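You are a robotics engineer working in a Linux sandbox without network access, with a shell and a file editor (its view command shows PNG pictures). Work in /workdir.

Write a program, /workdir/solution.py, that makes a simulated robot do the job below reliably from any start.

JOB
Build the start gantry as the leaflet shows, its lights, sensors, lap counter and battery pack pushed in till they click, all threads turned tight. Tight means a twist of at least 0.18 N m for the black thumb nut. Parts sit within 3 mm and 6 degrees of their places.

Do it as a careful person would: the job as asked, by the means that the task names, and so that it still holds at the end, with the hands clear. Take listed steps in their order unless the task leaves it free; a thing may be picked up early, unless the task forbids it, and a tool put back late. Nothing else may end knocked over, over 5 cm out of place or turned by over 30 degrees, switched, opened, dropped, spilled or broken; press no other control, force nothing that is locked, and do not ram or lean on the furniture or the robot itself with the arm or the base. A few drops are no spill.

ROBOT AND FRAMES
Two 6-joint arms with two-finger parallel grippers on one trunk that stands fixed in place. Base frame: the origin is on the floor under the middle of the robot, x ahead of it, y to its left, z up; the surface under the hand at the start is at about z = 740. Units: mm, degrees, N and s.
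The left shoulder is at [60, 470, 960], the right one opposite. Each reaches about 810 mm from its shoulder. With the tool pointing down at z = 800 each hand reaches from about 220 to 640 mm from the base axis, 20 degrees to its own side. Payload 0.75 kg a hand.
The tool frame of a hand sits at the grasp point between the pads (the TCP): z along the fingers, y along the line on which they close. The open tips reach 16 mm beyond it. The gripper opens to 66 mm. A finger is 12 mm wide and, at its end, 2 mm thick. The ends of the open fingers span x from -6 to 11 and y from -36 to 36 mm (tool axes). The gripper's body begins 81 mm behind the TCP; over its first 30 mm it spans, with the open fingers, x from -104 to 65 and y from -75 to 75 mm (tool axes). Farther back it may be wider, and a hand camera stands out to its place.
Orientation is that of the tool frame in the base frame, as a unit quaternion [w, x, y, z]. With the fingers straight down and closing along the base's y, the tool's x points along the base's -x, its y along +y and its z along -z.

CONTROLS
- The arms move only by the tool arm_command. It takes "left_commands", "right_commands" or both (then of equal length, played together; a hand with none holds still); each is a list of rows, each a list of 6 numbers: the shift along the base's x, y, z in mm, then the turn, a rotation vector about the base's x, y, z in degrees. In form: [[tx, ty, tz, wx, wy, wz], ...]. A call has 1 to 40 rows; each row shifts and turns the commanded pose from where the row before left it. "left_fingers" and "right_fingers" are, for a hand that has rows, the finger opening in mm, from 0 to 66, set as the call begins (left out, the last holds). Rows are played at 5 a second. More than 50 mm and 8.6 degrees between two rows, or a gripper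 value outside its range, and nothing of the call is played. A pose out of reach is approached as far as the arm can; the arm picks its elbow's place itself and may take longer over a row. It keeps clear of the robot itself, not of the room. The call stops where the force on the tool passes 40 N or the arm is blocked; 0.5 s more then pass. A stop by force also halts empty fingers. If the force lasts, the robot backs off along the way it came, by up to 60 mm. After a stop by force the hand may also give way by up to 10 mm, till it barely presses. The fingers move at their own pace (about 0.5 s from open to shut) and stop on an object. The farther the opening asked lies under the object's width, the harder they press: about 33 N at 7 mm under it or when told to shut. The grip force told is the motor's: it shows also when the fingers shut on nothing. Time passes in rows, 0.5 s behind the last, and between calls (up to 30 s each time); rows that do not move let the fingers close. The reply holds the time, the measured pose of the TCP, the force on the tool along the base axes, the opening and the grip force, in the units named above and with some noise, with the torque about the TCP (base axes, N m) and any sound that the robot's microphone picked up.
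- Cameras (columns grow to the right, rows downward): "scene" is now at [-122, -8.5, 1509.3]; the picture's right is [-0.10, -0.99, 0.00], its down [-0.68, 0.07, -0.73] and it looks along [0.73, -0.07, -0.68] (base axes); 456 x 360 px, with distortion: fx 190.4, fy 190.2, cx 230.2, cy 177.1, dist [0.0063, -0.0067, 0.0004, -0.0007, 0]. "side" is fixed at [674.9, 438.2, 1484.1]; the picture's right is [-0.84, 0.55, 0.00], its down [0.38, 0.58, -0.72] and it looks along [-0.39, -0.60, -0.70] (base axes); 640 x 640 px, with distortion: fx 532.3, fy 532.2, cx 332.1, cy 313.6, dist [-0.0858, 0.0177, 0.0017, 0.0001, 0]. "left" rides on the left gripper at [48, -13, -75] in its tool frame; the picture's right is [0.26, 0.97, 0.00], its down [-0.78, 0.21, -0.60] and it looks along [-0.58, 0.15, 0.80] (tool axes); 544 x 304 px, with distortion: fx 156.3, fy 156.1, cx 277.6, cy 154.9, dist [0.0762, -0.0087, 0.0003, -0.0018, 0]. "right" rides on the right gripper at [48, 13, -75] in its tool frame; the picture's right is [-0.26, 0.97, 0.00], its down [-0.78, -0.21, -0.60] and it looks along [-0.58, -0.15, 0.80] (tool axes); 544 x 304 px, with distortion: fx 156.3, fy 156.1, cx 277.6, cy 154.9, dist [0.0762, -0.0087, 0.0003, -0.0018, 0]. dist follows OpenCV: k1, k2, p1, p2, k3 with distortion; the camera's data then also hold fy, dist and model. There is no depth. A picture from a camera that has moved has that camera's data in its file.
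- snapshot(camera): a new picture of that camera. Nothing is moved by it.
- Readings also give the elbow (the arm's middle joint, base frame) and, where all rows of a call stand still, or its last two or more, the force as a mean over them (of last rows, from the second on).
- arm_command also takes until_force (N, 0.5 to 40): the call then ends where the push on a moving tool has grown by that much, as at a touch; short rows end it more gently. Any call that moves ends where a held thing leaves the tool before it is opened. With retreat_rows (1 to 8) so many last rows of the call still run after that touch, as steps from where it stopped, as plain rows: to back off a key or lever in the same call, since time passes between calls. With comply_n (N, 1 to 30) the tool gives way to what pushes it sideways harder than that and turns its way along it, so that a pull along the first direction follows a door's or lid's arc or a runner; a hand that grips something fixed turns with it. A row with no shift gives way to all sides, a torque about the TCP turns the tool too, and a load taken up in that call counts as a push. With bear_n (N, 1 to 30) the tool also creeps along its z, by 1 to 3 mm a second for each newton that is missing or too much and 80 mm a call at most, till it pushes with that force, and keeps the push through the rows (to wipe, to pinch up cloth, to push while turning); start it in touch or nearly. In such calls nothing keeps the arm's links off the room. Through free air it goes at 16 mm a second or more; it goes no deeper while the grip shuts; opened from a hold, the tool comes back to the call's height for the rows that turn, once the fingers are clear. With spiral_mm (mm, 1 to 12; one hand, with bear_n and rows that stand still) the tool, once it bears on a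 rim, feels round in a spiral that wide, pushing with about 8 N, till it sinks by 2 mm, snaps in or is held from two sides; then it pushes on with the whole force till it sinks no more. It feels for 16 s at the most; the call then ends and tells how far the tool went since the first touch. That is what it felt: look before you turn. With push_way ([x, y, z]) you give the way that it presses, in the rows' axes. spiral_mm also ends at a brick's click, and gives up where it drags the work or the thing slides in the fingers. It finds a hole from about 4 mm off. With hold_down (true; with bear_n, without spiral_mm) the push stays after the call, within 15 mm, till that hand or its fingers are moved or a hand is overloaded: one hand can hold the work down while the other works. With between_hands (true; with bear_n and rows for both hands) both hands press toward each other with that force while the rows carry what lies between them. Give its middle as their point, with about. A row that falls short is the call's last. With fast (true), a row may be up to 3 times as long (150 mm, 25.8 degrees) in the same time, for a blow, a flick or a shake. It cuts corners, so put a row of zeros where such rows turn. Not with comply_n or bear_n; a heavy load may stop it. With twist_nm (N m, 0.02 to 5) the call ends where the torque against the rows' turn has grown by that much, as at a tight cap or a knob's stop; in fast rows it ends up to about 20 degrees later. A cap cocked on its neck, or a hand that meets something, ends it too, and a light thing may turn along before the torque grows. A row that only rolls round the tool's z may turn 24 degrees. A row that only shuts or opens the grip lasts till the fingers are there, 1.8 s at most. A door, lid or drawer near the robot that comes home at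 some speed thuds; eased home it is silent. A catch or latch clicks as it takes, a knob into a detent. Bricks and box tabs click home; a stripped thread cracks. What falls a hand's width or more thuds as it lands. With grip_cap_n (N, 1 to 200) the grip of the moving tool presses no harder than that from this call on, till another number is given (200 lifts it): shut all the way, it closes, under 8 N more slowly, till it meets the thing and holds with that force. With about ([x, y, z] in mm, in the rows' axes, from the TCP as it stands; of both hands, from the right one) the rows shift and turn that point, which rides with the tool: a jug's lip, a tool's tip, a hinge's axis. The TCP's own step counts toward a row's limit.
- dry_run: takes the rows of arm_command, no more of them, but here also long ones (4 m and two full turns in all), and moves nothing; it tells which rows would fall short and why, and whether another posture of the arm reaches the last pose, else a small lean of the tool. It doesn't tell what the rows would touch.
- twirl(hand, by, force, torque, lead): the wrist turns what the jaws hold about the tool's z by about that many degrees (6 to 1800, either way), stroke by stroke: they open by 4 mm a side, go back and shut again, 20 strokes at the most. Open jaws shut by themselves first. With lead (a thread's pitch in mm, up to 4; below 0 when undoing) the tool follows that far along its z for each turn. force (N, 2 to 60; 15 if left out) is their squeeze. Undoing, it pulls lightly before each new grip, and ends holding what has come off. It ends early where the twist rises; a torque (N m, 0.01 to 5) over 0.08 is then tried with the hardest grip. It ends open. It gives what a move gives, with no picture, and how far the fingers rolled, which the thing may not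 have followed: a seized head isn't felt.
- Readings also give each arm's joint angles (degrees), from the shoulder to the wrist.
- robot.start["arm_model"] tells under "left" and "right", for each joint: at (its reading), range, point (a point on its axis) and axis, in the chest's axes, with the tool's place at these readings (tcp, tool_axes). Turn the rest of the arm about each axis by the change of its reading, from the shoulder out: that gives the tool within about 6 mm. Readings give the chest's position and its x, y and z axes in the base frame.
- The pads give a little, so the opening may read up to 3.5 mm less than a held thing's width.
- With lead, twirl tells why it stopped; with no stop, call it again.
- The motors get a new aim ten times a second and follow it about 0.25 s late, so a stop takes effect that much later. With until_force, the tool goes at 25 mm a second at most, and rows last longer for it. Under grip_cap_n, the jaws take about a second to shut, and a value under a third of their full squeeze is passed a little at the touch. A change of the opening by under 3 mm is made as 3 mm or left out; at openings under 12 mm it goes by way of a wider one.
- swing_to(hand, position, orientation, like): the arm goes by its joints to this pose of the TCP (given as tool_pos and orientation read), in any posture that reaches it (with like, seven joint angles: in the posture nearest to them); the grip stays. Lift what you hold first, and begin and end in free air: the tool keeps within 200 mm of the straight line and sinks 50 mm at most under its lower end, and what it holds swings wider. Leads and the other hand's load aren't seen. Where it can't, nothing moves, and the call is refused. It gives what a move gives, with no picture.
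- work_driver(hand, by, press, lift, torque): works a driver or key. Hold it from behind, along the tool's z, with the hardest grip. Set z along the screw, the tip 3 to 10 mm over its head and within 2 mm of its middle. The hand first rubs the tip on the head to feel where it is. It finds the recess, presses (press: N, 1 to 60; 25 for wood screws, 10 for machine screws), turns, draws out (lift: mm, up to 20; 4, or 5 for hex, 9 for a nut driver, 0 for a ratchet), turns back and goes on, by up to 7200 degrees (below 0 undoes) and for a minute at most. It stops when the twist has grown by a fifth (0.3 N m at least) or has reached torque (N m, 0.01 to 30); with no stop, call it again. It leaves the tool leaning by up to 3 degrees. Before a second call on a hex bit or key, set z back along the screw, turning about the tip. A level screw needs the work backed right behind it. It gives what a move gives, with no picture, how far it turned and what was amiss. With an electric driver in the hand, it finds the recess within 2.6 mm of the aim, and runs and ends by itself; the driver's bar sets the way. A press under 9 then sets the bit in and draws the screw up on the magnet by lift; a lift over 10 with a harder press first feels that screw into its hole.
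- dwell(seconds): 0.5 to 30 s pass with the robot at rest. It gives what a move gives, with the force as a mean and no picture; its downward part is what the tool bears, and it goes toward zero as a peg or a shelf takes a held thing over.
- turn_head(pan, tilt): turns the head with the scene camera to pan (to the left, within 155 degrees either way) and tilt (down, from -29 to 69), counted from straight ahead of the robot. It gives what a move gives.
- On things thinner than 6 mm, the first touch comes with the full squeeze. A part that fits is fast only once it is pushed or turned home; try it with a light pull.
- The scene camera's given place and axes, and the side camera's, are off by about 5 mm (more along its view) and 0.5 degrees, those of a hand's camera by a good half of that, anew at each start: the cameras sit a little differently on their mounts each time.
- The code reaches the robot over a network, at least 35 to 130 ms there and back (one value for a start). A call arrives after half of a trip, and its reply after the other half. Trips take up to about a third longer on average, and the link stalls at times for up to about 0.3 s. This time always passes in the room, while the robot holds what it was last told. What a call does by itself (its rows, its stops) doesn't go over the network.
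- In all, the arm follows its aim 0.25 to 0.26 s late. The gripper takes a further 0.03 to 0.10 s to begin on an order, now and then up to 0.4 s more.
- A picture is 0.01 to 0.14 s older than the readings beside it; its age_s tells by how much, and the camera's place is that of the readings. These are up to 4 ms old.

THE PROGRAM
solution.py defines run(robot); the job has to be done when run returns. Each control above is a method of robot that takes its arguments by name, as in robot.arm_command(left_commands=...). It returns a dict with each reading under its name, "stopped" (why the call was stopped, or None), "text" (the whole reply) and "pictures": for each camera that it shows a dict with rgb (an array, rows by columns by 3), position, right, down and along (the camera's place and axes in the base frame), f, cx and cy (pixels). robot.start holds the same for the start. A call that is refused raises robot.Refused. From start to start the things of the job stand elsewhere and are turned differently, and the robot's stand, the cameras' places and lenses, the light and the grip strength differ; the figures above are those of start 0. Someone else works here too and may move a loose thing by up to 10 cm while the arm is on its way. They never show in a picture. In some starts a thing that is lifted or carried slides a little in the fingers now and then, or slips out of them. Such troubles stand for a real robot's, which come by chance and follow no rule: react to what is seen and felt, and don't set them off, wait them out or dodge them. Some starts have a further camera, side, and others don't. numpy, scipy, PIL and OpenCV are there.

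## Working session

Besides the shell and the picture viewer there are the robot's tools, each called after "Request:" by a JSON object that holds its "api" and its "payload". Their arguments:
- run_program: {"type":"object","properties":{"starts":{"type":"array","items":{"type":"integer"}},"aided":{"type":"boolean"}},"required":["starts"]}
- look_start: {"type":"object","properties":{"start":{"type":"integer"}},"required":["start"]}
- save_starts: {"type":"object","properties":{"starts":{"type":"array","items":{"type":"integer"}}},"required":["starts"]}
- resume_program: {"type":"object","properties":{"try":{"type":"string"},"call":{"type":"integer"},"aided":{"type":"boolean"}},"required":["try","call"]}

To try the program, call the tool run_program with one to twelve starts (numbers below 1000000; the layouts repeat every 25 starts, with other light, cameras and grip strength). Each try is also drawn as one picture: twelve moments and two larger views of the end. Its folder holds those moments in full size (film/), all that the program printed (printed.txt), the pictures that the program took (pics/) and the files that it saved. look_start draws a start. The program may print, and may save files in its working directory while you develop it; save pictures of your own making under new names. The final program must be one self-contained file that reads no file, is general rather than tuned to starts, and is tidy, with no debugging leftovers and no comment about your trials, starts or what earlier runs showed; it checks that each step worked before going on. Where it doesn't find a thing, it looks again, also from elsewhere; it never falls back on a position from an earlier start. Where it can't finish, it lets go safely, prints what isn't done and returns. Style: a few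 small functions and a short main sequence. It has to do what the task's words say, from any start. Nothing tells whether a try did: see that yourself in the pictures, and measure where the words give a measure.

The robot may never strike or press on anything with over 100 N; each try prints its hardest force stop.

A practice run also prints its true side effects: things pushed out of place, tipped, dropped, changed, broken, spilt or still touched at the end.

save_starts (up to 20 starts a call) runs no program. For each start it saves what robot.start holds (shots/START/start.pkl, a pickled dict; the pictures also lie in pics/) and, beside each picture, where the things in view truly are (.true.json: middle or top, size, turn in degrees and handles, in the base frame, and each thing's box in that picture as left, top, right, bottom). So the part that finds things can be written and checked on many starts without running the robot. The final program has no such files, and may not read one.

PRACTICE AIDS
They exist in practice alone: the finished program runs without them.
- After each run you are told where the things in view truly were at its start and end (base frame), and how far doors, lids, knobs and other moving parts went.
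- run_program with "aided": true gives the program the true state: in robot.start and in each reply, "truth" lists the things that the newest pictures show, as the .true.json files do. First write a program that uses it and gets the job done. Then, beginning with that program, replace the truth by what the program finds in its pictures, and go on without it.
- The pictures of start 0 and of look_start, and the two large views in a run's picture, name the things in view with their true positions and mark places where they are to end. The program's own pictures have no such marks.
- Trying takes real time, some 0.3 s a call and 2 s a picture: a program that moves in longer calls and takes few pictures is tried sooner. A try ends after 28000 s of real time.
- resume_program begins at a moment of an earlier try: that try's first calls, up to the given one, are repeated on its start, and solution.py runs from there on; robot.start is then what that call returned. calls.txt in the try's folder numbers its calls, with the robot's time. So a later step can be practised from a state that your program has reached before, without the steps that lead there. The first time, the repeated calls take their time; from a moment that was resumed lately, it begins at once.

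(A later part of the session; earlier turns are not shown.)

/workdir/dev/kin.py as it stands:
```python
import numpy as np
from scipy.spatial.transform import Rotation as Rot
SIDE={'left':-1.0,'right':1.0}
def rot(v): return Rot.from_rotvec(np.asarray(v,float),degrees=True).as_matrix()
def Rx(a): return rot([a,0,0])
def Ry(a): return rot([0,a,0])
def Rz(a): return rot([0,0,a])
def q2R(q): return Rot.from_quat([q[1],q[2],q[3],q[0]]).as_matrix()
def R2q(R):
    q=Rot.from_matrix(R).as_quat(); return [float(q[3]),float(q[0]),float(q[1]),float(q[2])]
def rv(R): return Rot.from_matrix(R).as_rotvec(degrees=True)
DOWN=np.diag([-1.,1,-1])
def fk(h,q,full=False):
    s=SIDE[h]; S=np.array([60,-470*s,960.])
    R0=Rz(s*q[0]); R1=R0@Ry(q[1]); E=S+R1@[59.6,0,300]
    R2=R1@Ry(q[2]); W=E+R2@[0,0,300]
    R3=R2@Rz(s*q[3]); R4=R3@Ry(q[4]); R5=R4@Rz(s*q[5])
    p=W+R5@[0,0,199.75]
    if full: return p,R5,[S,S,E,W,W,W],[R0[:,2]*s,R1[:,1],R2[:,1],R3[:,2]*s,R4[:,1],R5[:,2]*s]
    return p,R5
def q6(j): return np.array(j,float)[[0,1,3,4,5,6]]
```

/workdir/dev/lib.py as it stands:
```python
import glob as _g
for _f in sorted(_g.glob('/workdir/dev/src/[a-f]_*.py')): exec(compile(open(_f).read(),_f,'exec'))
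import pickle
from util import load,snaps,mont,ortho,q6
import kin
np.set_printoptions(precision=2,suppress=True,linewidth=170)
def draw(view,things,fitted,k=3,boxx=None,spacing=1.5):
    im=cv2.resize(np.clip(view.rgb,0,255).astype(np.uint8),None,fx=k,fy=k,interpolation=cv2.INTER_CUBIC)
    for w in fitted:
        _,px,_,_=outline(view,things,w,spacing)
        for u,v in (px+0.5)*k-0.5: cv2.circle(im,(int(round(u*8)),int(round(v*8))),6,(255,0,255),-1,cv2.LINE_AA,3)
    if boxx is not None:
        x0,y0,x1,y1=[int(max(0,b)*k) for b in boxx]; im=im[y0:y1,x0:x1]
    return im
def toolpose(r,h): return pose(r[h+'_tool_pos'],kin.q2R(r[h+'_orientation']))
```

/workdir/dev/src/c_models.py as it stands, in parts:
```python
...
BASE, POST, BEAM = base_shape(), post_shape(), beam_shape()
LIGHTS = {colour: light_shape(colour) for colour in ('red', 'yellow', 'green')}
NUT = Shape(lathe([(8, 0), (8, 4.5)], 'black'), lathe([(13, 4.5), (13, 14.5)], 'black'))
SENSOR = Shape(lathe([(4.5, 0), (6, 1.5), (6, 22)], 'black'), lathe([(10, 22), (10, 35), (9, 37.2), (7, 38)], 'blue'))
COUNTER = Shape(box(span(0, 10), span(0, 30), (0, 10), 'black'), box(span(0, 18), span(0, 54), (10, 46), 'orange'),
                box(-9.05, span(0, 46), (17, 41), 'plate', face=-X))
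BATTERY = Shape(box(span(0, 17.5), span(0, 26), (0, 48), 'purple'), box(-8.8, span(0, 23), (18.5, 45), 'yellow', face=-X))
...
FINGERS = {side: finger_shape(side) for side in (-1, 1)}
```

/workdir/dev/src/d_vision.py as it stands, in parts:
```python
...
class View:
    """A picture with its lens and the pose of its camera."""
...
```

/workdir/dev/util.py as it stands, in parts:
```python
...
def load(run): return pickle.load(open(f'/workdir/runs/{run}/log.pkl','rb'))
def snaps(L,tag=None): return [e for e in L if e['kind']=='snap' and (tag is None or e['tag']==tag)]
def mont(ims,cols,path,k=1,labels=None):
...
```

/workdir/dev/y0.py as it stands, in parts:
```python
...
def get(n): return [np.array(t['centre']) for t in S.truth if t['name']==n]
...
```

Request:
{"api": "run_program", "payload": {"starts": [0,18], "aided": true}}

```text
start 0: the program ran to its end; ended at 278 s after 159 calls; force stops 0; side effects: none; picture: runs/008_start0/film.png
truly, at the start (base frame, mm): gantry beam middle [324.0, -45.0, 748.0], turned -92.0 degrees; gantry post middle [398.0, 12.0, 793.0], turned -108.0 degrees; gantry post middle [487.0, 140.0, 793.0], turned -100.0 degrees; black thumb nut middle [362.0, 184.0, 747.0], turned 1.0 degrees; black thumb nut middle [420.0, 96.0, 747.0], turned -172.0 degrees; lane sensor middle [512.0, -538.0, 750.0], turned 150.0 degrees; lane sensor middle [348.0, -270.0, 750.0], turned 15.0 degrees; red start light middle [401.0, -483.0, 752.0], turned -39.0 degrees; yellow start light middle [288.0, -489.0, 752.0], turned -80.0 degrees; green start light middle [512.0, -477.0, 752.0], turned -106.0 degrees; lap counter middle [456.0, -482.0, 749.0], turned 10.0 degrees; battery pack middle [529.0, -362.0, 749.0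], turned 173.0 degrees; start line base middle [485.0, -115.0, 753.0], turned -90.0 degrees; leaflet middle [673.0, -361.0, 873.0], turned -87.0 degrees
truly, at the end (base frame, mm): gantry beam middle [324.0, -45.0, 748.0], turned -92.0 degrees; gantry post middle [510.0, -265.0, 799.0], turned 180.0 degrees; gantry post middle [488.0, 139.0, 793.0], turned -100.0 degrees; black thumb nut middle [362.0, 184.0, 747.0], turned 1.0 degrees; black thumb nut middle [420.0, 96.0, 747.0], turned -172.0 degrees; lane sensor middle [512.0, -538.0, 750.0], turned 150.0 degrees; lane sensor middle [348.0, -270.0, 750.0], turned 15.0 degrees; red start light middle [401.0, -483.0, 752.0], turned -39.0 degrees; yellow start light middle [288.0, -489.0, 752.0], turned -80.0 degrees; green start light middle [512.0, -477.0, 752.0], turned -106.0 degrees; lap counter middle [456.0, -482.0, 749.0], turned 10.0 degrees; battery pack middle [529.0, -362.0, 749.0], turned 173.0 degrees; start line base middle [485.0, -115.0, 753.0], turned -90.0 degrees; leaflet middle [673.0, -361.0, 873.0], turned -87.0 degrees
 832.71] [nan nan nan nan nan nan]
 inspect post tool [ 0.01 -0.59 -0.98 -0.11  0.08  0.15] grip [ 2.21 -0.38 -2.08 -1.5  -0.92 -0.75] [[157.0, 0.56], [357.0, 0.85]]
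  hover 0 res [  21.15 -104.62  -42.52    0.21    0.18    9.93] err [-22.06 105.7   43.66   1.09  -1.17  -9.03]
 inspect post tool [ 0.13 -0.35 -0.8  -0.12  0.11  0.17] grip [ 0.04 -0.02 -0.15 -0.08 -0.09 -0.01] [[158.0, 0.57], [361.0, 0.88]]
  hover 1 res [  23.33 -103.81  -44.25   -1.1     1.15    9.03] err [-22.1  105.88  44.21   1.13  -1.24  -9.  ]
 inspect post tool [ 0.2  -0.5  -0.83 -0.14  0.04  0.18] grip [ 0.03 -0.01 -0.05 -0.05  0.    0.04] [[157.0, 0.59], [364.0, 0.85]]
  hover 2 res [  23.66 -104.1   -45.34   -1.2     1.11    9.  ] err [-22.35 106.02  45.2    1.22  -1.24  -9.04]
CHECKPOINT post1_hover 245.8
unreachable line [514.44  35.97 824.98] [nan nan nan nan nan nan]
   down -6 stop None F [-1.6  1.7 -1.4] M [-0.02, 0.01, 0.0] w 21.1 33.6 tool [  6.21 254.67 136.91]
     | 
     part [  1.89 255.9   77.59]
unreachable line [514.45  35.99 818.98] [nan nan nan nan nan nan]
   down -12 stop None F [-2.2  1.6 -0.5] M [-0.01, -0.01, -0.03] w 21.1 33.3 tool [  6.43 254.54 136.93]
     | 
     part [  2.16 255.73  77.61]
unreachable line [514.45  36.01 810.98] [nan nan nan nan nan nan]
   down -20 stop None F [-0.7  0.4 -1.3] M [-0.01, -0.08, 0.03] w 21.1 33.4 tool [  6.48 254.49 137.05]
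     | 
     part [  2.23 255.65  77.73]
unreachable line [514.46  36.03 803.98] [nan nan nan nan nan nan]
   down -27 stop None F [-2.   1.4 -2. ] M [-0.02, 0.0, 0.0] w 21.1 32.8 tool [  6.56 254.49 137.15]
     | 
     part [  2.32 255.64  77.82]
unreachable line [514.46  36.03 800.98] [nan nan nan nan nan nan]
   down -30 stop None F [-1.4  1.3 -1.5] M [-0.03, -0.05, -0.04] w 21.1 33.1 tool [  6.55 254.4  137.24]
     | 
     part [  2.33 255.55  77.92]
   spiral stop None F [ 0.5 -0.1  1. ] M [0.07, 0.14, 0.01] w 21.1 32.4 tool [  6.83 254.25  65.13]
     | left joints allow a turn about the tool's z of: [200.0, -140.0]
 inspect in tool [ 0.32 -1.32 -1.16 -0.11 -0.22  0.23] grip [ 0.09 -0.13 -0.23 -0.04 -0.15  0.26] [[157.0, 0.57], [205.0, 0.8]]
  part [-20.49 104.03 -26.57   0.84  -2.38  -9.23]
   open stop None F [-0.3  1.6 -2.5] M [-0.07, -0.16, -0.02] w 37.0 0.2 tool [  6.8  254.26  65.03]
     | left joints allow a turn about the tool's z of: [200.0, -140.0]
 inspect after tool [-1.61 -0.63 -1.6  -0.21 -0.72  0.16] grip [0. 0. 0. 0. 0. 0.] [[347.0, 0.86], [63.0, 0.6]]
CHECKPOINT posts 277.6

start 18: the program ran to its end; ended at 293 s after 164 calls; force stops 0; side effects: none; picture: runs/008_start18/film.png
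truly, at the start (base frame, mm): gantry beam middle [343.0, -59.0, 748.0], turned -90.0 degrees; gantry post middle [295.0, 47.0, 793.0], turned -119.0 degrees; gantry post middle [401.0, 182.0, 793.0], turned -103.0 degrees; black thumb nut middle [584.0, 148.0, 747.0], turned -108.0 degrees; black thumb nut middle [475.0, 268.0, 747.0], turned 168.0 degrees; lane sensor middle [249.0, -452.0, 750.0], turned -110.0 degrees; lane sensor middle [455.0, -441.0, 750.0], turned 107.0 degrees; red start light middle [281.0, -326.0, 752.0], turned 175.0 degrees; yellow start light middle [402.0, -481.0, 752.0], turned -94.0 degrees; green start light middle [373.0, -429.0, 752.0], turned -119.0 degrees; lap counter middle [481.0, -333.0, 751.0], turned -49.0 degrees; battery pack middle [267.0, -202.0, 749.0], turned 129.0 degrees; leaflet middle [629.0, -255.0, 873.0], turned -90.0 degrees; start line base middle [435.0, -65.0, 753.0], turned -90.0 degrees
truly, at the end (base frame, mm): gantry beam middle [343.0, -59.0, 748.0], turned -90.0 degrees; gantry post middle [460.0, -215.0, 799.0], turned -180.0 degrees; gantry post middle [460.0, 85.0, 799.0], turned -90.0 degrees; black thumb nut middle [584.0, 148.0, 747.0], turned -108.0 degrees; black thumb nut middle [475.0, 268.0, 747.0], turned 168.0 degrees; lane sensor middle [249.0, -452.0, 750.0], turned -110.0 degrees; lane sensor middle [455.0, -441.0, 750.0], turned 107.0 degrees; red start light middle [281.0, -326.0, 752.0], turned 175.0 degrees; yellow start light middle [402.0, -481.0, 752.0], turned -94.0 degrees; green start light middle [373.0, -429.0, 752.0], turned -119.0 degrees; lap counter middle [481.0, -333.0, 751.0], turned -49.0 degrees; battery pack middle [267.0, -202.0, 749.0], turned 129.0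 degrees; leaflet middle [629.0, -255.0, 873.0], turned -90.0 degrees; start line base middle [435.0, -65.0, 753.0], turned -90.0 degrees
0.86   64.98]
     | right joints allow a turn about the tool's z of: [140.0, -210.0]
 inspect after tool [ 1.26 -0.63 -0.57  0.33 -0.05  0.1 ] grip [0. 0. 0. 0. 0. 0.] [[461.0, 0.91], [84.0, 0.75]]
find post1 [ 0.23  0.24 -2.38] tilt 0.5 yaw 167.3 [162.     0.92]
  pick res [ 0.13 -0.52  0.33  0.05  0.01  0.08]
   shut stop None F [0.2 0.3 0.3] M [-0.12, -0.2, -0.01] w 21.1 33.1 tool [-30.69 247.12  61.89]
     | left joints allow a turn about the tool's z of: [200.0, -140.0]
 inspect post tool [ 0.44 -0.02 -0.65 -0.19  0.27 -0.05] grip [-0.12  0.62  2.2   0.73 -0.26  0.16] [[181.0, 0.74], [492.0, 0.92]]
  hover 0 res [ 0.52  0.75  0.22  0.02 -0.06  0.11] err [-0.1  -1.24 -2.97 -0.99  0.1  -0.28]
 inspect post tool [ 0.71 -0.13 -0.86 -0.22  0.33 -0.02] grip [-0.05  0.06  0.13 -0.01  0.02 -0.27] [[185.0, 0.73], [486.0, 0.91]]
  hover 1 res [ 0.63  0.68  0.37 -0.01 -0.03 -0.02] err [-0.56 -0.77 -0.65 -0.02  0.11  0.32]
 inspect post tool [ 0.38 -0.09 -0.44 -0.2   0.13 -0.03] grip [ 0.08 -0.05 -0.02 -0.06  0.18 -0.04] [[183.0, 0.78], [502.0, 0.91]]
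  hover 2 res [-0.79  1.14 -3.24  0.13  0.17  0.07] err [ 0.59 -1.2   3.67 -0.04 -0.19 -0.04]
CHECKPOINT post1_hover 252.9
   down -6 stop None F [ 1.8 -0.7  2.3] M [0.17, 0.17, 0.0] w 21.1 33.4 tool [ 27.06 148.38  91.9 ]
     | 
     part [ 24.57 148.84  27.25]
   down -12 stop None F [ 1.1 -1.5  3.4] M [0.15, 0.11, 0.03] w 21.1 33.5 tool [ 27.53 148.61  86.41]
     | 
     part [ 25.08 149.05  21.76]
stopped stopped in row 3 (left hand): the force on the tool changed by as much as was asked; the commanded pose now lies on the row's line, as far along as the tool got
   down -20 stop None F [-6.   6.5 -1.4] M [-0.18, -0.27, 0.0] w 21.1 33.3 tool [ 28.41 150.23  84.38]
     | 
     part [ 25.55 151.01  19.75]
   spiral stop None F [-7.6  5.6 11.4] M [-0.05, 0.04, -0.01] w 21.1 32.4 tool [ 28.13 151.47  67.48]
     | left joints allow a turn about the tool's z of: [210.0, -130.0] the left tool went since the first touch: [-1.0, 1.5, -0.5]
 inspect in tool [ 0.15 -0.38 -0.7  -0.11  0.15 -0.02] grip [ 0.08 -0.01 -0.26  0.61  1.04  0.16] [[155.0, 0.74], [491.0, 0.88]]
  part [  1.19  -0.06 -29.14  -1.5    0.06  -0.26]
   open stop None F [ 2.8 -2.   0.2] M [0.19, 0.11, 0.03] w 37.0 0.0 tool [ 28.59 150.5   68.91]
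     | left joints allow a turn about the tool's z of: [220.0, -130.0]
 inspect after tool [-0.39  0.31 -0.74 -0.34 -0.06 -0.05] grip [0. 0. 0. 0. 0. 0.] [[478.0, 0.91], [83.0, 0.46]]
CHECKPOINT posts 293.3
```

```bash
cd /workdir; cut -c1-260 runs/008_start18/printed.txt | grep -v "joints allow a turn about the tool's z of: \[[-0-9., ]*\]$" | sed -n 1,60p; head -30 runs/008_start18/calls.txt; tail -22 runs/008_start18/calls.txt | cut -c1-300
```

```text
can read True
left sight [497.     0.92] [-2.19  4.33  3.49 -0.31  0.7   0.64] chi 0.13 [59. 39. 65. -8. 63. 32.]
left sight [396.     0.91] [-1.2  -0.68 -0.54  0.07  0.05  0.08] chi 0.26 [ 61.  37.  73. -27.  63.  46.]
left sight [548.     0.89] [ 0.1   0.14 -0.15 -0.01  0.07  0.  ] chi 0.26 [58. 42. 64.  6. 54. 30.]
left sight [353.     0.89] [-0.72  0.73  0.49  0.04  0.05  0.05] chi 0.28 [ 77.  42.  76. -63.  64. 106.]
left sight [572.     0.86] [ 1.87  0.    0.29 -0.39  0.3  -0.03] chi 0.50 [ 52.  47.  53.  -2.  75. -48.]
left sight [430.     0.94] [ 0.67  0.38  0.22 -0.16  0.36 -0.07] chi 0.53 [ 54.  31.  87.   5.  32. 160.]
right sight [506.    0.9] [-5.26 12.23  2.4  -0.56 -4.12  6.32] chi 0.53 [50. 19. 98. -7. 48. 24.]
right sight [416.     0.93] [-0.37 -0.28 -1.02  0.08 -0.32  0.12] chi 0.58 [ 49.  18. 105. -26.  50.  47.]
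right sight [529.     0.92] [ 0.1   0.04 -0.06 -0.02 -0.11 -0.  ] chi 0.55 [46. 24. 97. 17. 45. 17.]
right sight [319.     0.92] [-1.19  0.34 -0.19 -0.08 -0.19 -0.  ] chi 0.56 [ 69.  22. 112. -71.  56. 126.]
right sight [577.     0.91] [ 0.87 -0.5  -0.64  0.01  0.05  0.07] chi 0.60 [ 40.  27.  87.   3.  64. -55.]
right sight [416.     0.96] [-0.33 -1.01 -0.48  0.22  0.05 -0.04] chi 0.64 [ 40.  16. 112.  26.  28. 136.]
CHECKPOINT cal 104.0
find post0 [-0.27 -0.71 -1.78] tilt 0.4 yaw 150.9 [170.     0.79]
  pick res [-0.38  0.51  2.03 -0.07  0.18 -0.03]
   shut stop None F [ 6.4 12.2  0.4] M [-0.19, -0.02, 0.03] w 21.1 32.4 tool [-138.39  113.35   59.63]
 inspect post tool [ 0.9  -0.4  -0.81  0.22  0.05  0.09] grip [-0.58 -0.25  1.91 -0.41  0.16 -0.27] [[187.0, 0.7], [491.0, 0.92]]
  hover 0 res [ 0.25 -0.1  -0.23 -0.07  0.01  0.08] err [ 1.18  0.21 -2.29  0.7   0.19  0.27]
 inspect post tool [ 1.15 -0.29 -0.74  0.24  0.04  0.1 ] grip [-0.04 -0.05  0.07 -0.11 -0.02  0.18] [[192.0, 0.78], [487.0, 0.91]]
  hover 1 res [ 1.    0.7   0.07  0.08 -0.04 -0.12] err [-0.59 -0.45  0.18  0.07 -0.01 -0.04]
 inspect post tool [ 0.83 -0.27 -0.61  0.21  0.09  0.09] grip [-0.03  0.02  0.04 -0.01  0.03 -0.08] [[192.0, 0.77], [489.0, 0.92]]
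  hover 2 res [ 0.99  0.8   0.07  0.19 -0.27  0.01] err [-1.49 -0.85  0.22 -0.2   0.34  0.07]
CHECKPOINT post0_hover 160.8
   down -6 stop None F [-0.1 -0.6  1.1] M [-0.02, 0.2, -0.02] w 21.1 33.3 tool [  24.87 -149.67   89.39]
     | 
     part [  23.37 -150.15   27.12]
   down -12 stop None F [-1.5 -0.4  4.3] M [-0.1, 0.11, 0.05] w 21.1 33.1 tool [  26.   -148.84   83.45]
     | 
     part [  24.67 -149.27   21.18]
   down -20 stop None F [-1.6 -1.3  1.2] M [0.1, -0.2, 0.04] w 21.1 32.8 tool [  26.97 -150.63   75.14]
     | 
     part [  25.75 -150.93   12.85]
   down -27 stop None F [ 0.1 -1.7  2.4] M [-0.12, 0.13, 0.04] w 21.1 33.0 tool [  27.28 -149.94   68.52]
     | 
     part [  26.01 -150.24    6.24]
   down -30 stop None F [-2.6 -3.2  2.4] M [0.15, -0.27, -0.04] w 21.1 33.0 tool [  26.99 -150.35   65.34]
     | 
     part [  25.89 -150.65    3.05]
   spiral stop None F [9.7 7.3 7.4] M [0.04, 0.0, -0.08] w 21.1 33.2 tool [  26.98 -151.15   64.79]
     | right joints allow a turn about the tool's z of: [140.0, -210.0] the right tool went since the first touch: [0.1, -0.7, -0.3]
 inspect in tool [ 1.33 -0.2  -0.82  0.2   0.12  0.14] grip [ 0.02  0.02  0.19 -0.08  1.77  0.48] [[171.0, 0.72], [491.0, 0.88]]
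  part [  1.32  -0.29 -29.75   1.15   0.54   0.08]
   open stop None F [ 0.5 -0.4 -0.4] M [-0.04, 0.09, 0.01] w 37.0 0.1 tool [  27.19 -150.86   64.98]
 inspect after tool [ 1.26 -0.63 -0.57  0.33 -0.05  0.1 ] grip [0. 0. 0. 0. 0. 0.] [[461.0, 0.91], [84.0, 0.75]]
find post1 [ 0.23  0.24 -2.38] tilt 0.5 yaw 167.3 [162.     0.92]
  pick res [ 0.13 -0.52  0.33  0.05  0.01  0.08]
   shut stop None F [0.2 0.3 0.3] M [-0.12, -0.2, -0.01] w 21.1 33.1 tool [-30.69 247.12  61.89]
 inspect post tool [ 0.44 -0.02 -0.65 -0.19  0.27 -0.05] grip [-0.12  0.62  2.2   0.73 -0.26  0.16] [[181.0, 0.74], [492.0, 0.92]]
  hover 0 res [ 0.52  0.75  0.22  0.02 -0.06  0.11] err [-0.1  -1.24 -2.97 -0.99  0.1  -0.28]
 inspect post tool [ 0.71 -0.13 -0.86 -0.22  0.33 -0.02] grip [-0.05  0.06  0.13 -0.01  0.02 -0.27] [[185.0, 0.73], [486.0, 0.91]]
  hover 1 res [ 0.63  0.68  0.37 -0.01 -0.03 -0.02] err [-0.56 -0.77 -0.65 -0.02  0.11  0.32]
 inspect post tool [ 0.38 -0.09 -0.44 -0.2   0.13 -0.03] grip [ 0.08 -0.05 -0.02 -0.06  0.18 -0.04] [[183.0, 0.78], [502.0, 0.91]]
  hover 2 res [-0.79  1.14 -3.24  0.13  0.17  0.07] err [ 0.59 -1.2   3.67 -0.04 -0.19 -0.04]
CHECKPOINT post1_hover 252.9
   down -6 stop None F [ 1.8 -0.7  2.3] M [0.17, 0.17, 0.0] w 21.1 33.4 tool [ 27.06 148.38  91.9 ]
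     | 
     part [ 24.57 148.84  27.25]
   down -12 stop None F [ 1.1 -1.5  3.4] M [0.15, 0.11, 0.03] w 21.1 33.5 tool [ 27.53 148.61  86.41]
     | 
1 0.8 s swing_to
2 4.0 s arm_command
3 4.8 s swing_to
4 6.4 s arm_command
5 10.0 s arm_command
6 11.1 s dwell
7 11.2 s snapshot
8 14.0 s arm_command
9 15.1 s dwell
10 15.2 s snapshot
11 18.6 s arm_command
12 19.6 s dwell
13 19.7 s snapshot
14 24.9 s arm_command
15 26.0 s dwell
16 26.0 s snapshot
17 32.4 s arm_command
18 33.5 s dwell
19 33.6 s snapshot
20 42.7 s arm_command
21 43.8 s dwell
22 43.9 s snapshot
23 50.8 s arm_command
24 54.2 s arm_command
25 57.0 s arm_command
26 58.1 s dwell
27 58.1 s snapshot
28 61.2 s arm_command
29 62.2 s dwell
30 62.3 s snapshot
143 250.3 s dwell
144 250.4 s snapshot
145 251.8 s dwell
146 252.9 s dwell
147 254.7 s arm_command
148 255.8 s dwell
149 257.2 s arm_command
150 258.3 s dwell
151 259.5 s arm_command
152 260.6 s dwell
153 279.4 s arm_command
154 280.5 s dwell
155 280.6 s snapshot
156 281.7 s swing_to
157 283.3 s arm_command
158 285.1 s arm_command
159 286.2 s dwell
160 286.3 s snapshot
161 287.9 s arm_command
162 291.1 s arm_command
163 292.2 s dwell
164 293.3 s dwell
```

```bash
cd /workdir/dev; cat > sh.py <<'E'
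from lib import *
import sys
SHAPES=dict(base=BASE,post=POST,beam=BEAM,nut=NUT,sensor=SENSOR,counter=COUNTER,battery=BATTERY,**LIGHTS)
def pics(run,sel,k=2,cols=2,over=True,crop=None,out='../v/a.png'):
    S=snaps(load(run));ims=[];lab=[]
    print([(i,e['tag']) for i,e in enumerate(S) if e['tag']!='cal'])
    for i in sel:
        e=S[i];v=View(e['pic']);th=[(SHAPES[n.rstrip('012')],T) for n,T in e.get('scene',[])];n=len(th)
        th+=[(FINGERS[s],T) for s,T in zip((-1,1),e.get('occ',[]))]
        ims.append(draw(v,th,range(n) if over else [],k,crop,spacing=3));lab.append(f"{i} {e['tag']}")
    mont(ims,cols,out,labels=lab)
if __name__=='__main__':
    pics(sys.argv[1],eval(sys.argv[2]),**eval('dict(%s)'%(sys.argv[3] if len(sys.argv)>3 else '')))
E
python sh.py 008_start18 "[14,-5,-2,-1]" "k=3,crop=(130,0,420,230)"
```

```text
[(12, 'find'), (13, 'find'), (14, 'post'), (15, 'post'), (16, 'post'), (17, 'in'), (18, 'after'), (19, 'find'), (20, 'find'), (21, 'post'), (22, 'post'), (23, 'post'), (24, 'in'), (25, 'after')]
```

View /workdir/v/a.png

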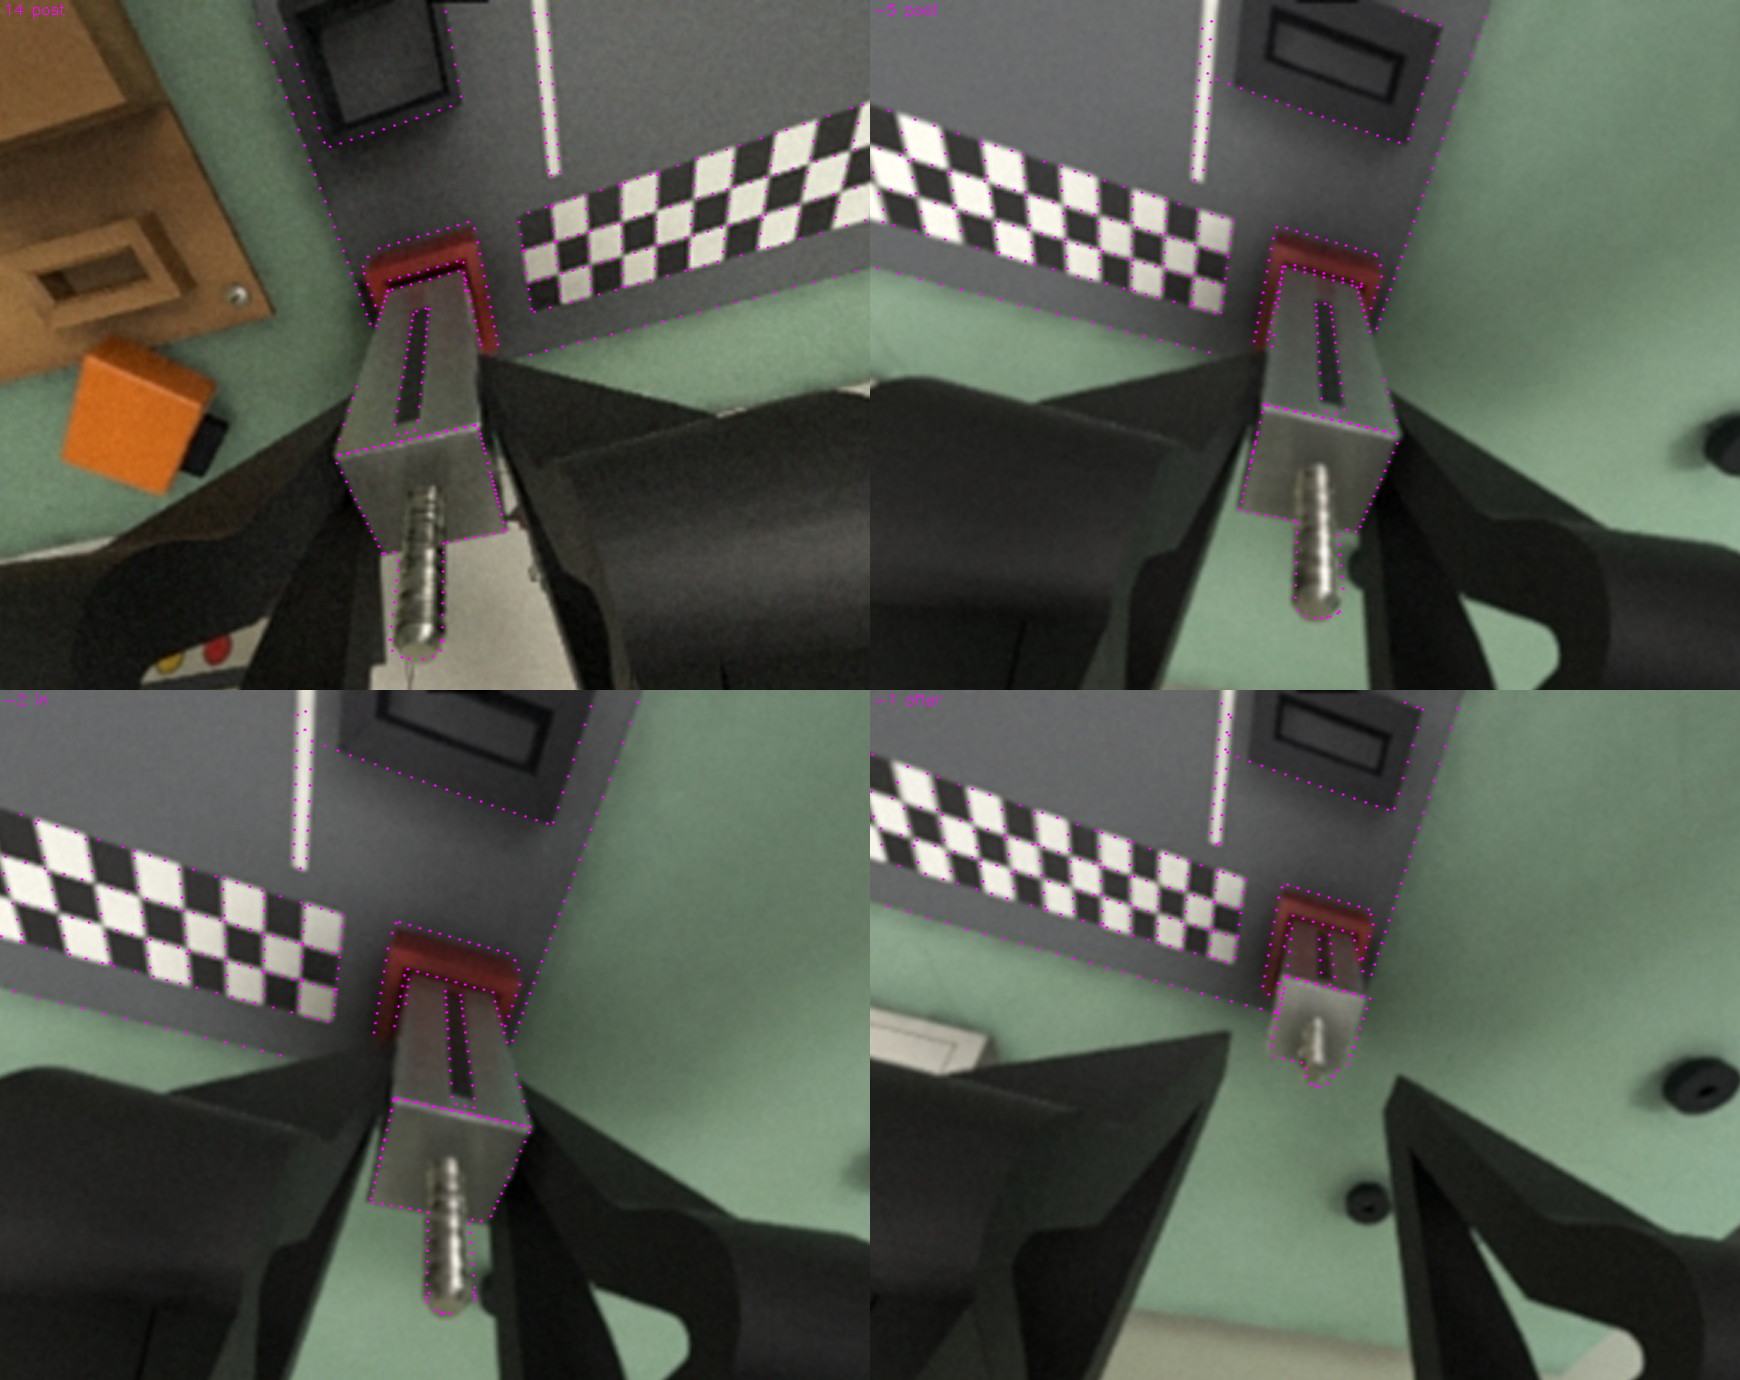

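```bash
cd /workdir/dev; cat dims.py | head -80; cat t13.py | head -30
```

```text
from lib import *
def base_b(p):
    top=p['plate']
    s=[box(span(0,110),span(0,350),(0,top),'plate'),box((p['c0'],p['c0']+30),span(0,240),top+0.05,'black',face=Z)]
    s+=[box(span(p['c0']+5+10*i,10+p['bl']),span(115-10*j,10+p['bl']),top+0.1,'white',face=Z) for i in range(3) for j in range(24) if (i+j)%2==0]
    s+=[box((p['l0'],p['l1']),span(y*p['ly'],p['lw']),top+0.1,'white',face=Z) for y in(-1,0,1)]
    for y in(-1,1):
        s+=[box(span(p['px'],p['pw']),span(y*p['py'],p['pw']),(top,26),'red'),box(span(p['px'],p['pi']),span(y*p['py'],p['pi']),26.05,'pit',face=Z)]
    s+=[box(span(p['cx'],p['cw']),span(p['cy'],p['cl']),(top,p['ch']),'black'),box(span(p['bx'],p['bw']),span(p['by'],p['bL']),(top,p['bh']),'black')]
    return Shape(*s)
base_p=dict(plate=4,c0=10,bl=0.1,l0=-54,l1=3,ly=108,lw=4,px=25,pw=33,py=150,pi=24,cx=-32,cw=22,cy=137,cl=48,ch=16,bx=-32,bw=28,by=-148,bL=36,bh=24)
def finger_b(p,s):
    def prism(rows,**k): return Solid([(x,s*y,z) for x,z,t in rows for y in(0,t)],'hand',**k)
    return Shape(prism([(p['x0'],16,1.5),(p['x1'],16,1.5),(p['x2'],-36,p['t2']),(25,-45,18),(p['x3'],-58,24)]),
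        prism([(25,-45,25),(30,-50,25),(32.5,-56,25),(30,-62,25),(10,-62,25)],traced=False),prism([(-8,-58,30),(26,-58,36),(26,-81,36),(-8,-81,30)],traced=False))
finger_p=dict(x0=0,x1=9.3,x2=22.3,t2=19,x3=-11)
def light_b(p,c='green'):
    r=p['rd']
    return Shape(lathe([(1.2,0),(p['rp'],3),(p['rp'],p['z1'])],'steel'),lathe([(p['rc'],p['z1']),(p['rc'],p['z2'])],'black'),
      lathe([(r,p['z2'])]+[(r*np.cos(a)+0*0.2,44-p['hd']+p['hd']*np.sin(a)) for a in np.radians([0,20,40,60,78])],c))
light_p=dict(rp=3,z1=14,rc=12,z2=22,rd=11,hd=10)
def sensor_b(p):
    return Shape(lathe([(p['rs']-1.5,0),(p['rs'],1.5),(p['rs'],p['z1'])],'black'),lathe([(p['rh'],p['z1']),(p['rh'],38-p['c']),(p['rh']-p['c']*0.3,38-p['c']*0.3),(p['rh']-p['c'],38)],'blue'))
sensor_p=dict(rs=6,z1=20,rh=10,c=4)
def counter_b(p):
    return Shape(box(span(0,p['fw']),span(0,p['fl']),(0,p['z1']),'black'),box(span(0,p['w']),span(0,p['l']),(p['z1'],p['h']),'orange'),
      box(-p['w']/2-0.05,span(0,p['dl']),(p['d0'],p['d1']),'black',face=-X))
counter_p=dict(fw=8,fl=36,z1=12,w=18,l=54,h=46,dl=44,d0=18,d1=41)
def battery_b(p):
    return Shape(box(span(0,p['w']),span(0,p['l']),(0,p['h']),'purple'),box(-p['w']/2-0.05,span(0,p['dl']),(p['d0'],p['d1']),'yellow',face=-X))
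battery_p=dict(w=17.5,l=26,h=48,dl=22,d0=18,d1=45)
def post_b(p):
    w=p['w']/2;h=p['h']
    s=[box((-w,w),(-w,w),(0,h),'mirror'),box((-w,w),(-w,w),h+0.05,'white',face=Z),lathe([(p['r'],h),(p['r'],105),(p['r']-1,106)],'steel')]
    for a in range(4):
        R=rot(90*a*Z)
        s.append(Solid(box(w+0.05,span(0,p['gw']),(p['g0'],p['g1']),'pit',face=X).points@R.T,'pit',face=R@X))
    return Shape(*s)
post_p=dict(w=22,h=86,r=3,gw=3.5,g0=25,g1=78)
def nut_b(p): return Shape(lathe([(p['r'],0),(p['r'],p['h'])],'black'))
nut_p=dict(r=13,h=14.5)
def beam_b(p):
    s=[box(span(0,32),span(0,332),(0,16),'white')]
    for y,c,r,q in[(p['ys'],'blue',p['rb'],p['qb']),(p['yl'],'red',p['rl'],p['ql']),(0,'yellow',p['rl'],p['ql']),(-p['yl'],'green',p['rl'],p['ql']),(-p['ys'],'blue',p['rb'],p['qb'])]:
        s+=[lathe([(r,16.05)],c,y=y,face=Z),lathe([(q,16.1)],'pit',y=y,face=Z)]
    s+=[lathe([(p['qe'],16.1)],'pit',y=y*p['ye'],face=Z) for y in(-1,1)]
    return Shape(*s)
beam_p=dict(ys=80,yl=37,rb=12.5,qb=6.5,rl=9,ql=3.3,qe=3.3,ye=150)
MOUNT={'left':pose([48.2,-12.7,-74.6],rot([-31.13,-23.98,72.42])),'right':pose([48.2,12.7,-74.6],rot([-25.67,-33.36,100.78]))}
FING=[finger_b(finger_p,s) for s in(-1,1)]
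def fingers(M,w): return [(f,inv(M)@pose([0,s*w/2,0])) for f,s in zip(FING,(-1,1))]
def fit_dims(build,p,obs,free,rounds=4,reach=(4,3,2,2),others=None,ngroups=1,gspread=None):
    """obs: list of dict(view,C,cspread,group,occ); groups: list of [T,spread]; returns p"""
    groups=others
    for it in range(rounds):
        sh=build(p);keys=list(free)
        alt=[build({**p,k:p[k]+0.01}) for k in keys]
        rows=[];no=len(obs);N=len(keys)+6*no+6*len(groups)
        Js=[];Os=[];Ps=[];Ss=[]
        for i,o in enumerate(obs):
            v=o['view'];G=groups[o['group']][0];T=inv(o['C'])@G
            things=[(sh,T)]+o['occ']
            pts,px,nm,st=outline(v,things,0,2.0)
            if len(pts)<5: continue
            pl,sg=find_edges(v,px,nm,st,reach[it])
            # owner by nearest edge
            a,b=sh.edges[:,0],sh.edges[:,1];d=b-a
            t=np.clip(((pts[:,None]-a)*d).sum(2)/(d*d).sum(1),0,1);dist=np.linalg.norm(a+t[...,None]*d-pts[:,None],axis=2)
            e=dist.argmin(1);own=sh.owner[e];tt=t[np.arange(len(e)),e]
            J=np.zeros((len(pts),N))
            f=lambda T,P:((v.pixels(apply(T,P))-px)*nm).sum(1)
            for k,s2 in enumerate(alt):
                P=pts.copy()
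                for j in np.unique(own):
                    A,B=sh.solids[j].points,s2.solids[j].points
                    if A.shape!=B.shape or np.abs(A-B).max()<1e-9: continue
                    m=own==j
                    ia=np.linalg.norm(a[e[m]][:,None]-A,axis=2).argmin(1);ib=np.linalg.norm(b[e[m]][:,None]-A,axis=2).argmin(1)
                    P[m]+=(B-A)[ia]*(1-tt[m])[:,None]+(B-A)[ib]*tt[m][:,None]
                J[:,k]=f(T,P)/0.01
from t9 import *
import dims
from dims import fit_dims
res=pickle.load(open('found.pkl','rb'))
VV={r:prepared(r,True) for r in RUNS}
for run,(s,*b) in{'007_start1':(1,435,-65),'007_start6':(6,435,-65),'007_start3':(3,535,-65)}.items():
    V=[];B=pose([*b,740])
    for e in snaps(load(run)):
        F=Flaws(e['cam'],[x for x in snaps(load(run)) if x['cam']==e['cam']][-1]['flaws']);v=View(e['pic'],F.tools(e['q'][None])[0]@F.mount);v.balance(apply(B,GRID));v.occ=fingers(F.mount,66);v.likeness=v.evidence=None;v.tag=e['tag'];V.append(v)
    VV[run]=(V,B)
    for n in('gantry post','black thumb nut'):
        t=sorted([t for t in truth(s) if t['name']==n],key=lambda t:-t['centre'][0])[0]
        res.append((run,n,pose([*t['centre'][:2],740],rot(t['yaw']*Z)),[i for i,v in enumerate(V) if v.tag==n]))
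def fit(name,build,p,free,spread,fix=lambda T:T,skip=()):
    obs=[];g=[]
    for run,n,T,ix in res:
        if name not in n or (run,n) in skip: continue
        for i in ix:
            v=VV[run][0][i];obs.append(dict(view=v,C=v.camera,cs=[.7,.7,.7,.2,.2,.2],group=len(g),occ=v.occ))
        g.append([fix(T),spread])
    p=fit_dims(build,p,obs,free,others=g,rounds=6,reach=(5,4,3,2,2,2));ims=[]
    for o in obs:
        v=o['view'];sh=build(p);T=inv(o['C'])@g[o['group']][0];u=v.pixels(apply(T,sh.middle));r=max(30,sh.radius*156/np.linalg.norm(T[:3,3]))
        ims.append(cv2.resize(draw(v,[(sh,T)]+o['occ'],[0],4,(u[0]-r,u[1]-r,u[0]+r,u[1]+r),spacing=2.5),(330,330)))
    print('   z',np.array([apply(G[0],build(p).middle)[2] for G in g]),'tilt',np.array([angle(G[0][:3,2],Z) for G in g]))
    return ims
up=lambda T:pose([*T[:2,3],740],rot(heading(T[:3,0])*Z))
if __name__=='__main__':
  ims=[]
  def nut_b(p): return Shape(lathe([(p['r'],p['z']),(p['r'],p['h'])],'black'))
```

```bash
cd /workdir/dev; python - <<'E'
from lib import *
S=snaps(load('008_start18'))
ims=[]
for i,b in((17,(190,0,330,100)),(24,(260,0,400,100)),(6,(150,0,400,180)),(2,(150,0,400,180))):
    im=S[i]['pic']['rgb'].astype(np.float32);im=255*(im/255)**0.55
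    x0,y0,x1,y1=b;k=6 if i>10 else 3.4
    ims.append(cv2.resize(im[y0:y1,x0:x1].clip(0,255).astype(np.uint8),None,fx=k,fy=k,interpolation=cv2.INTER_CUBIC))
mont(ims,2,'../v/a.png')
E
```

```text
(no output)
```

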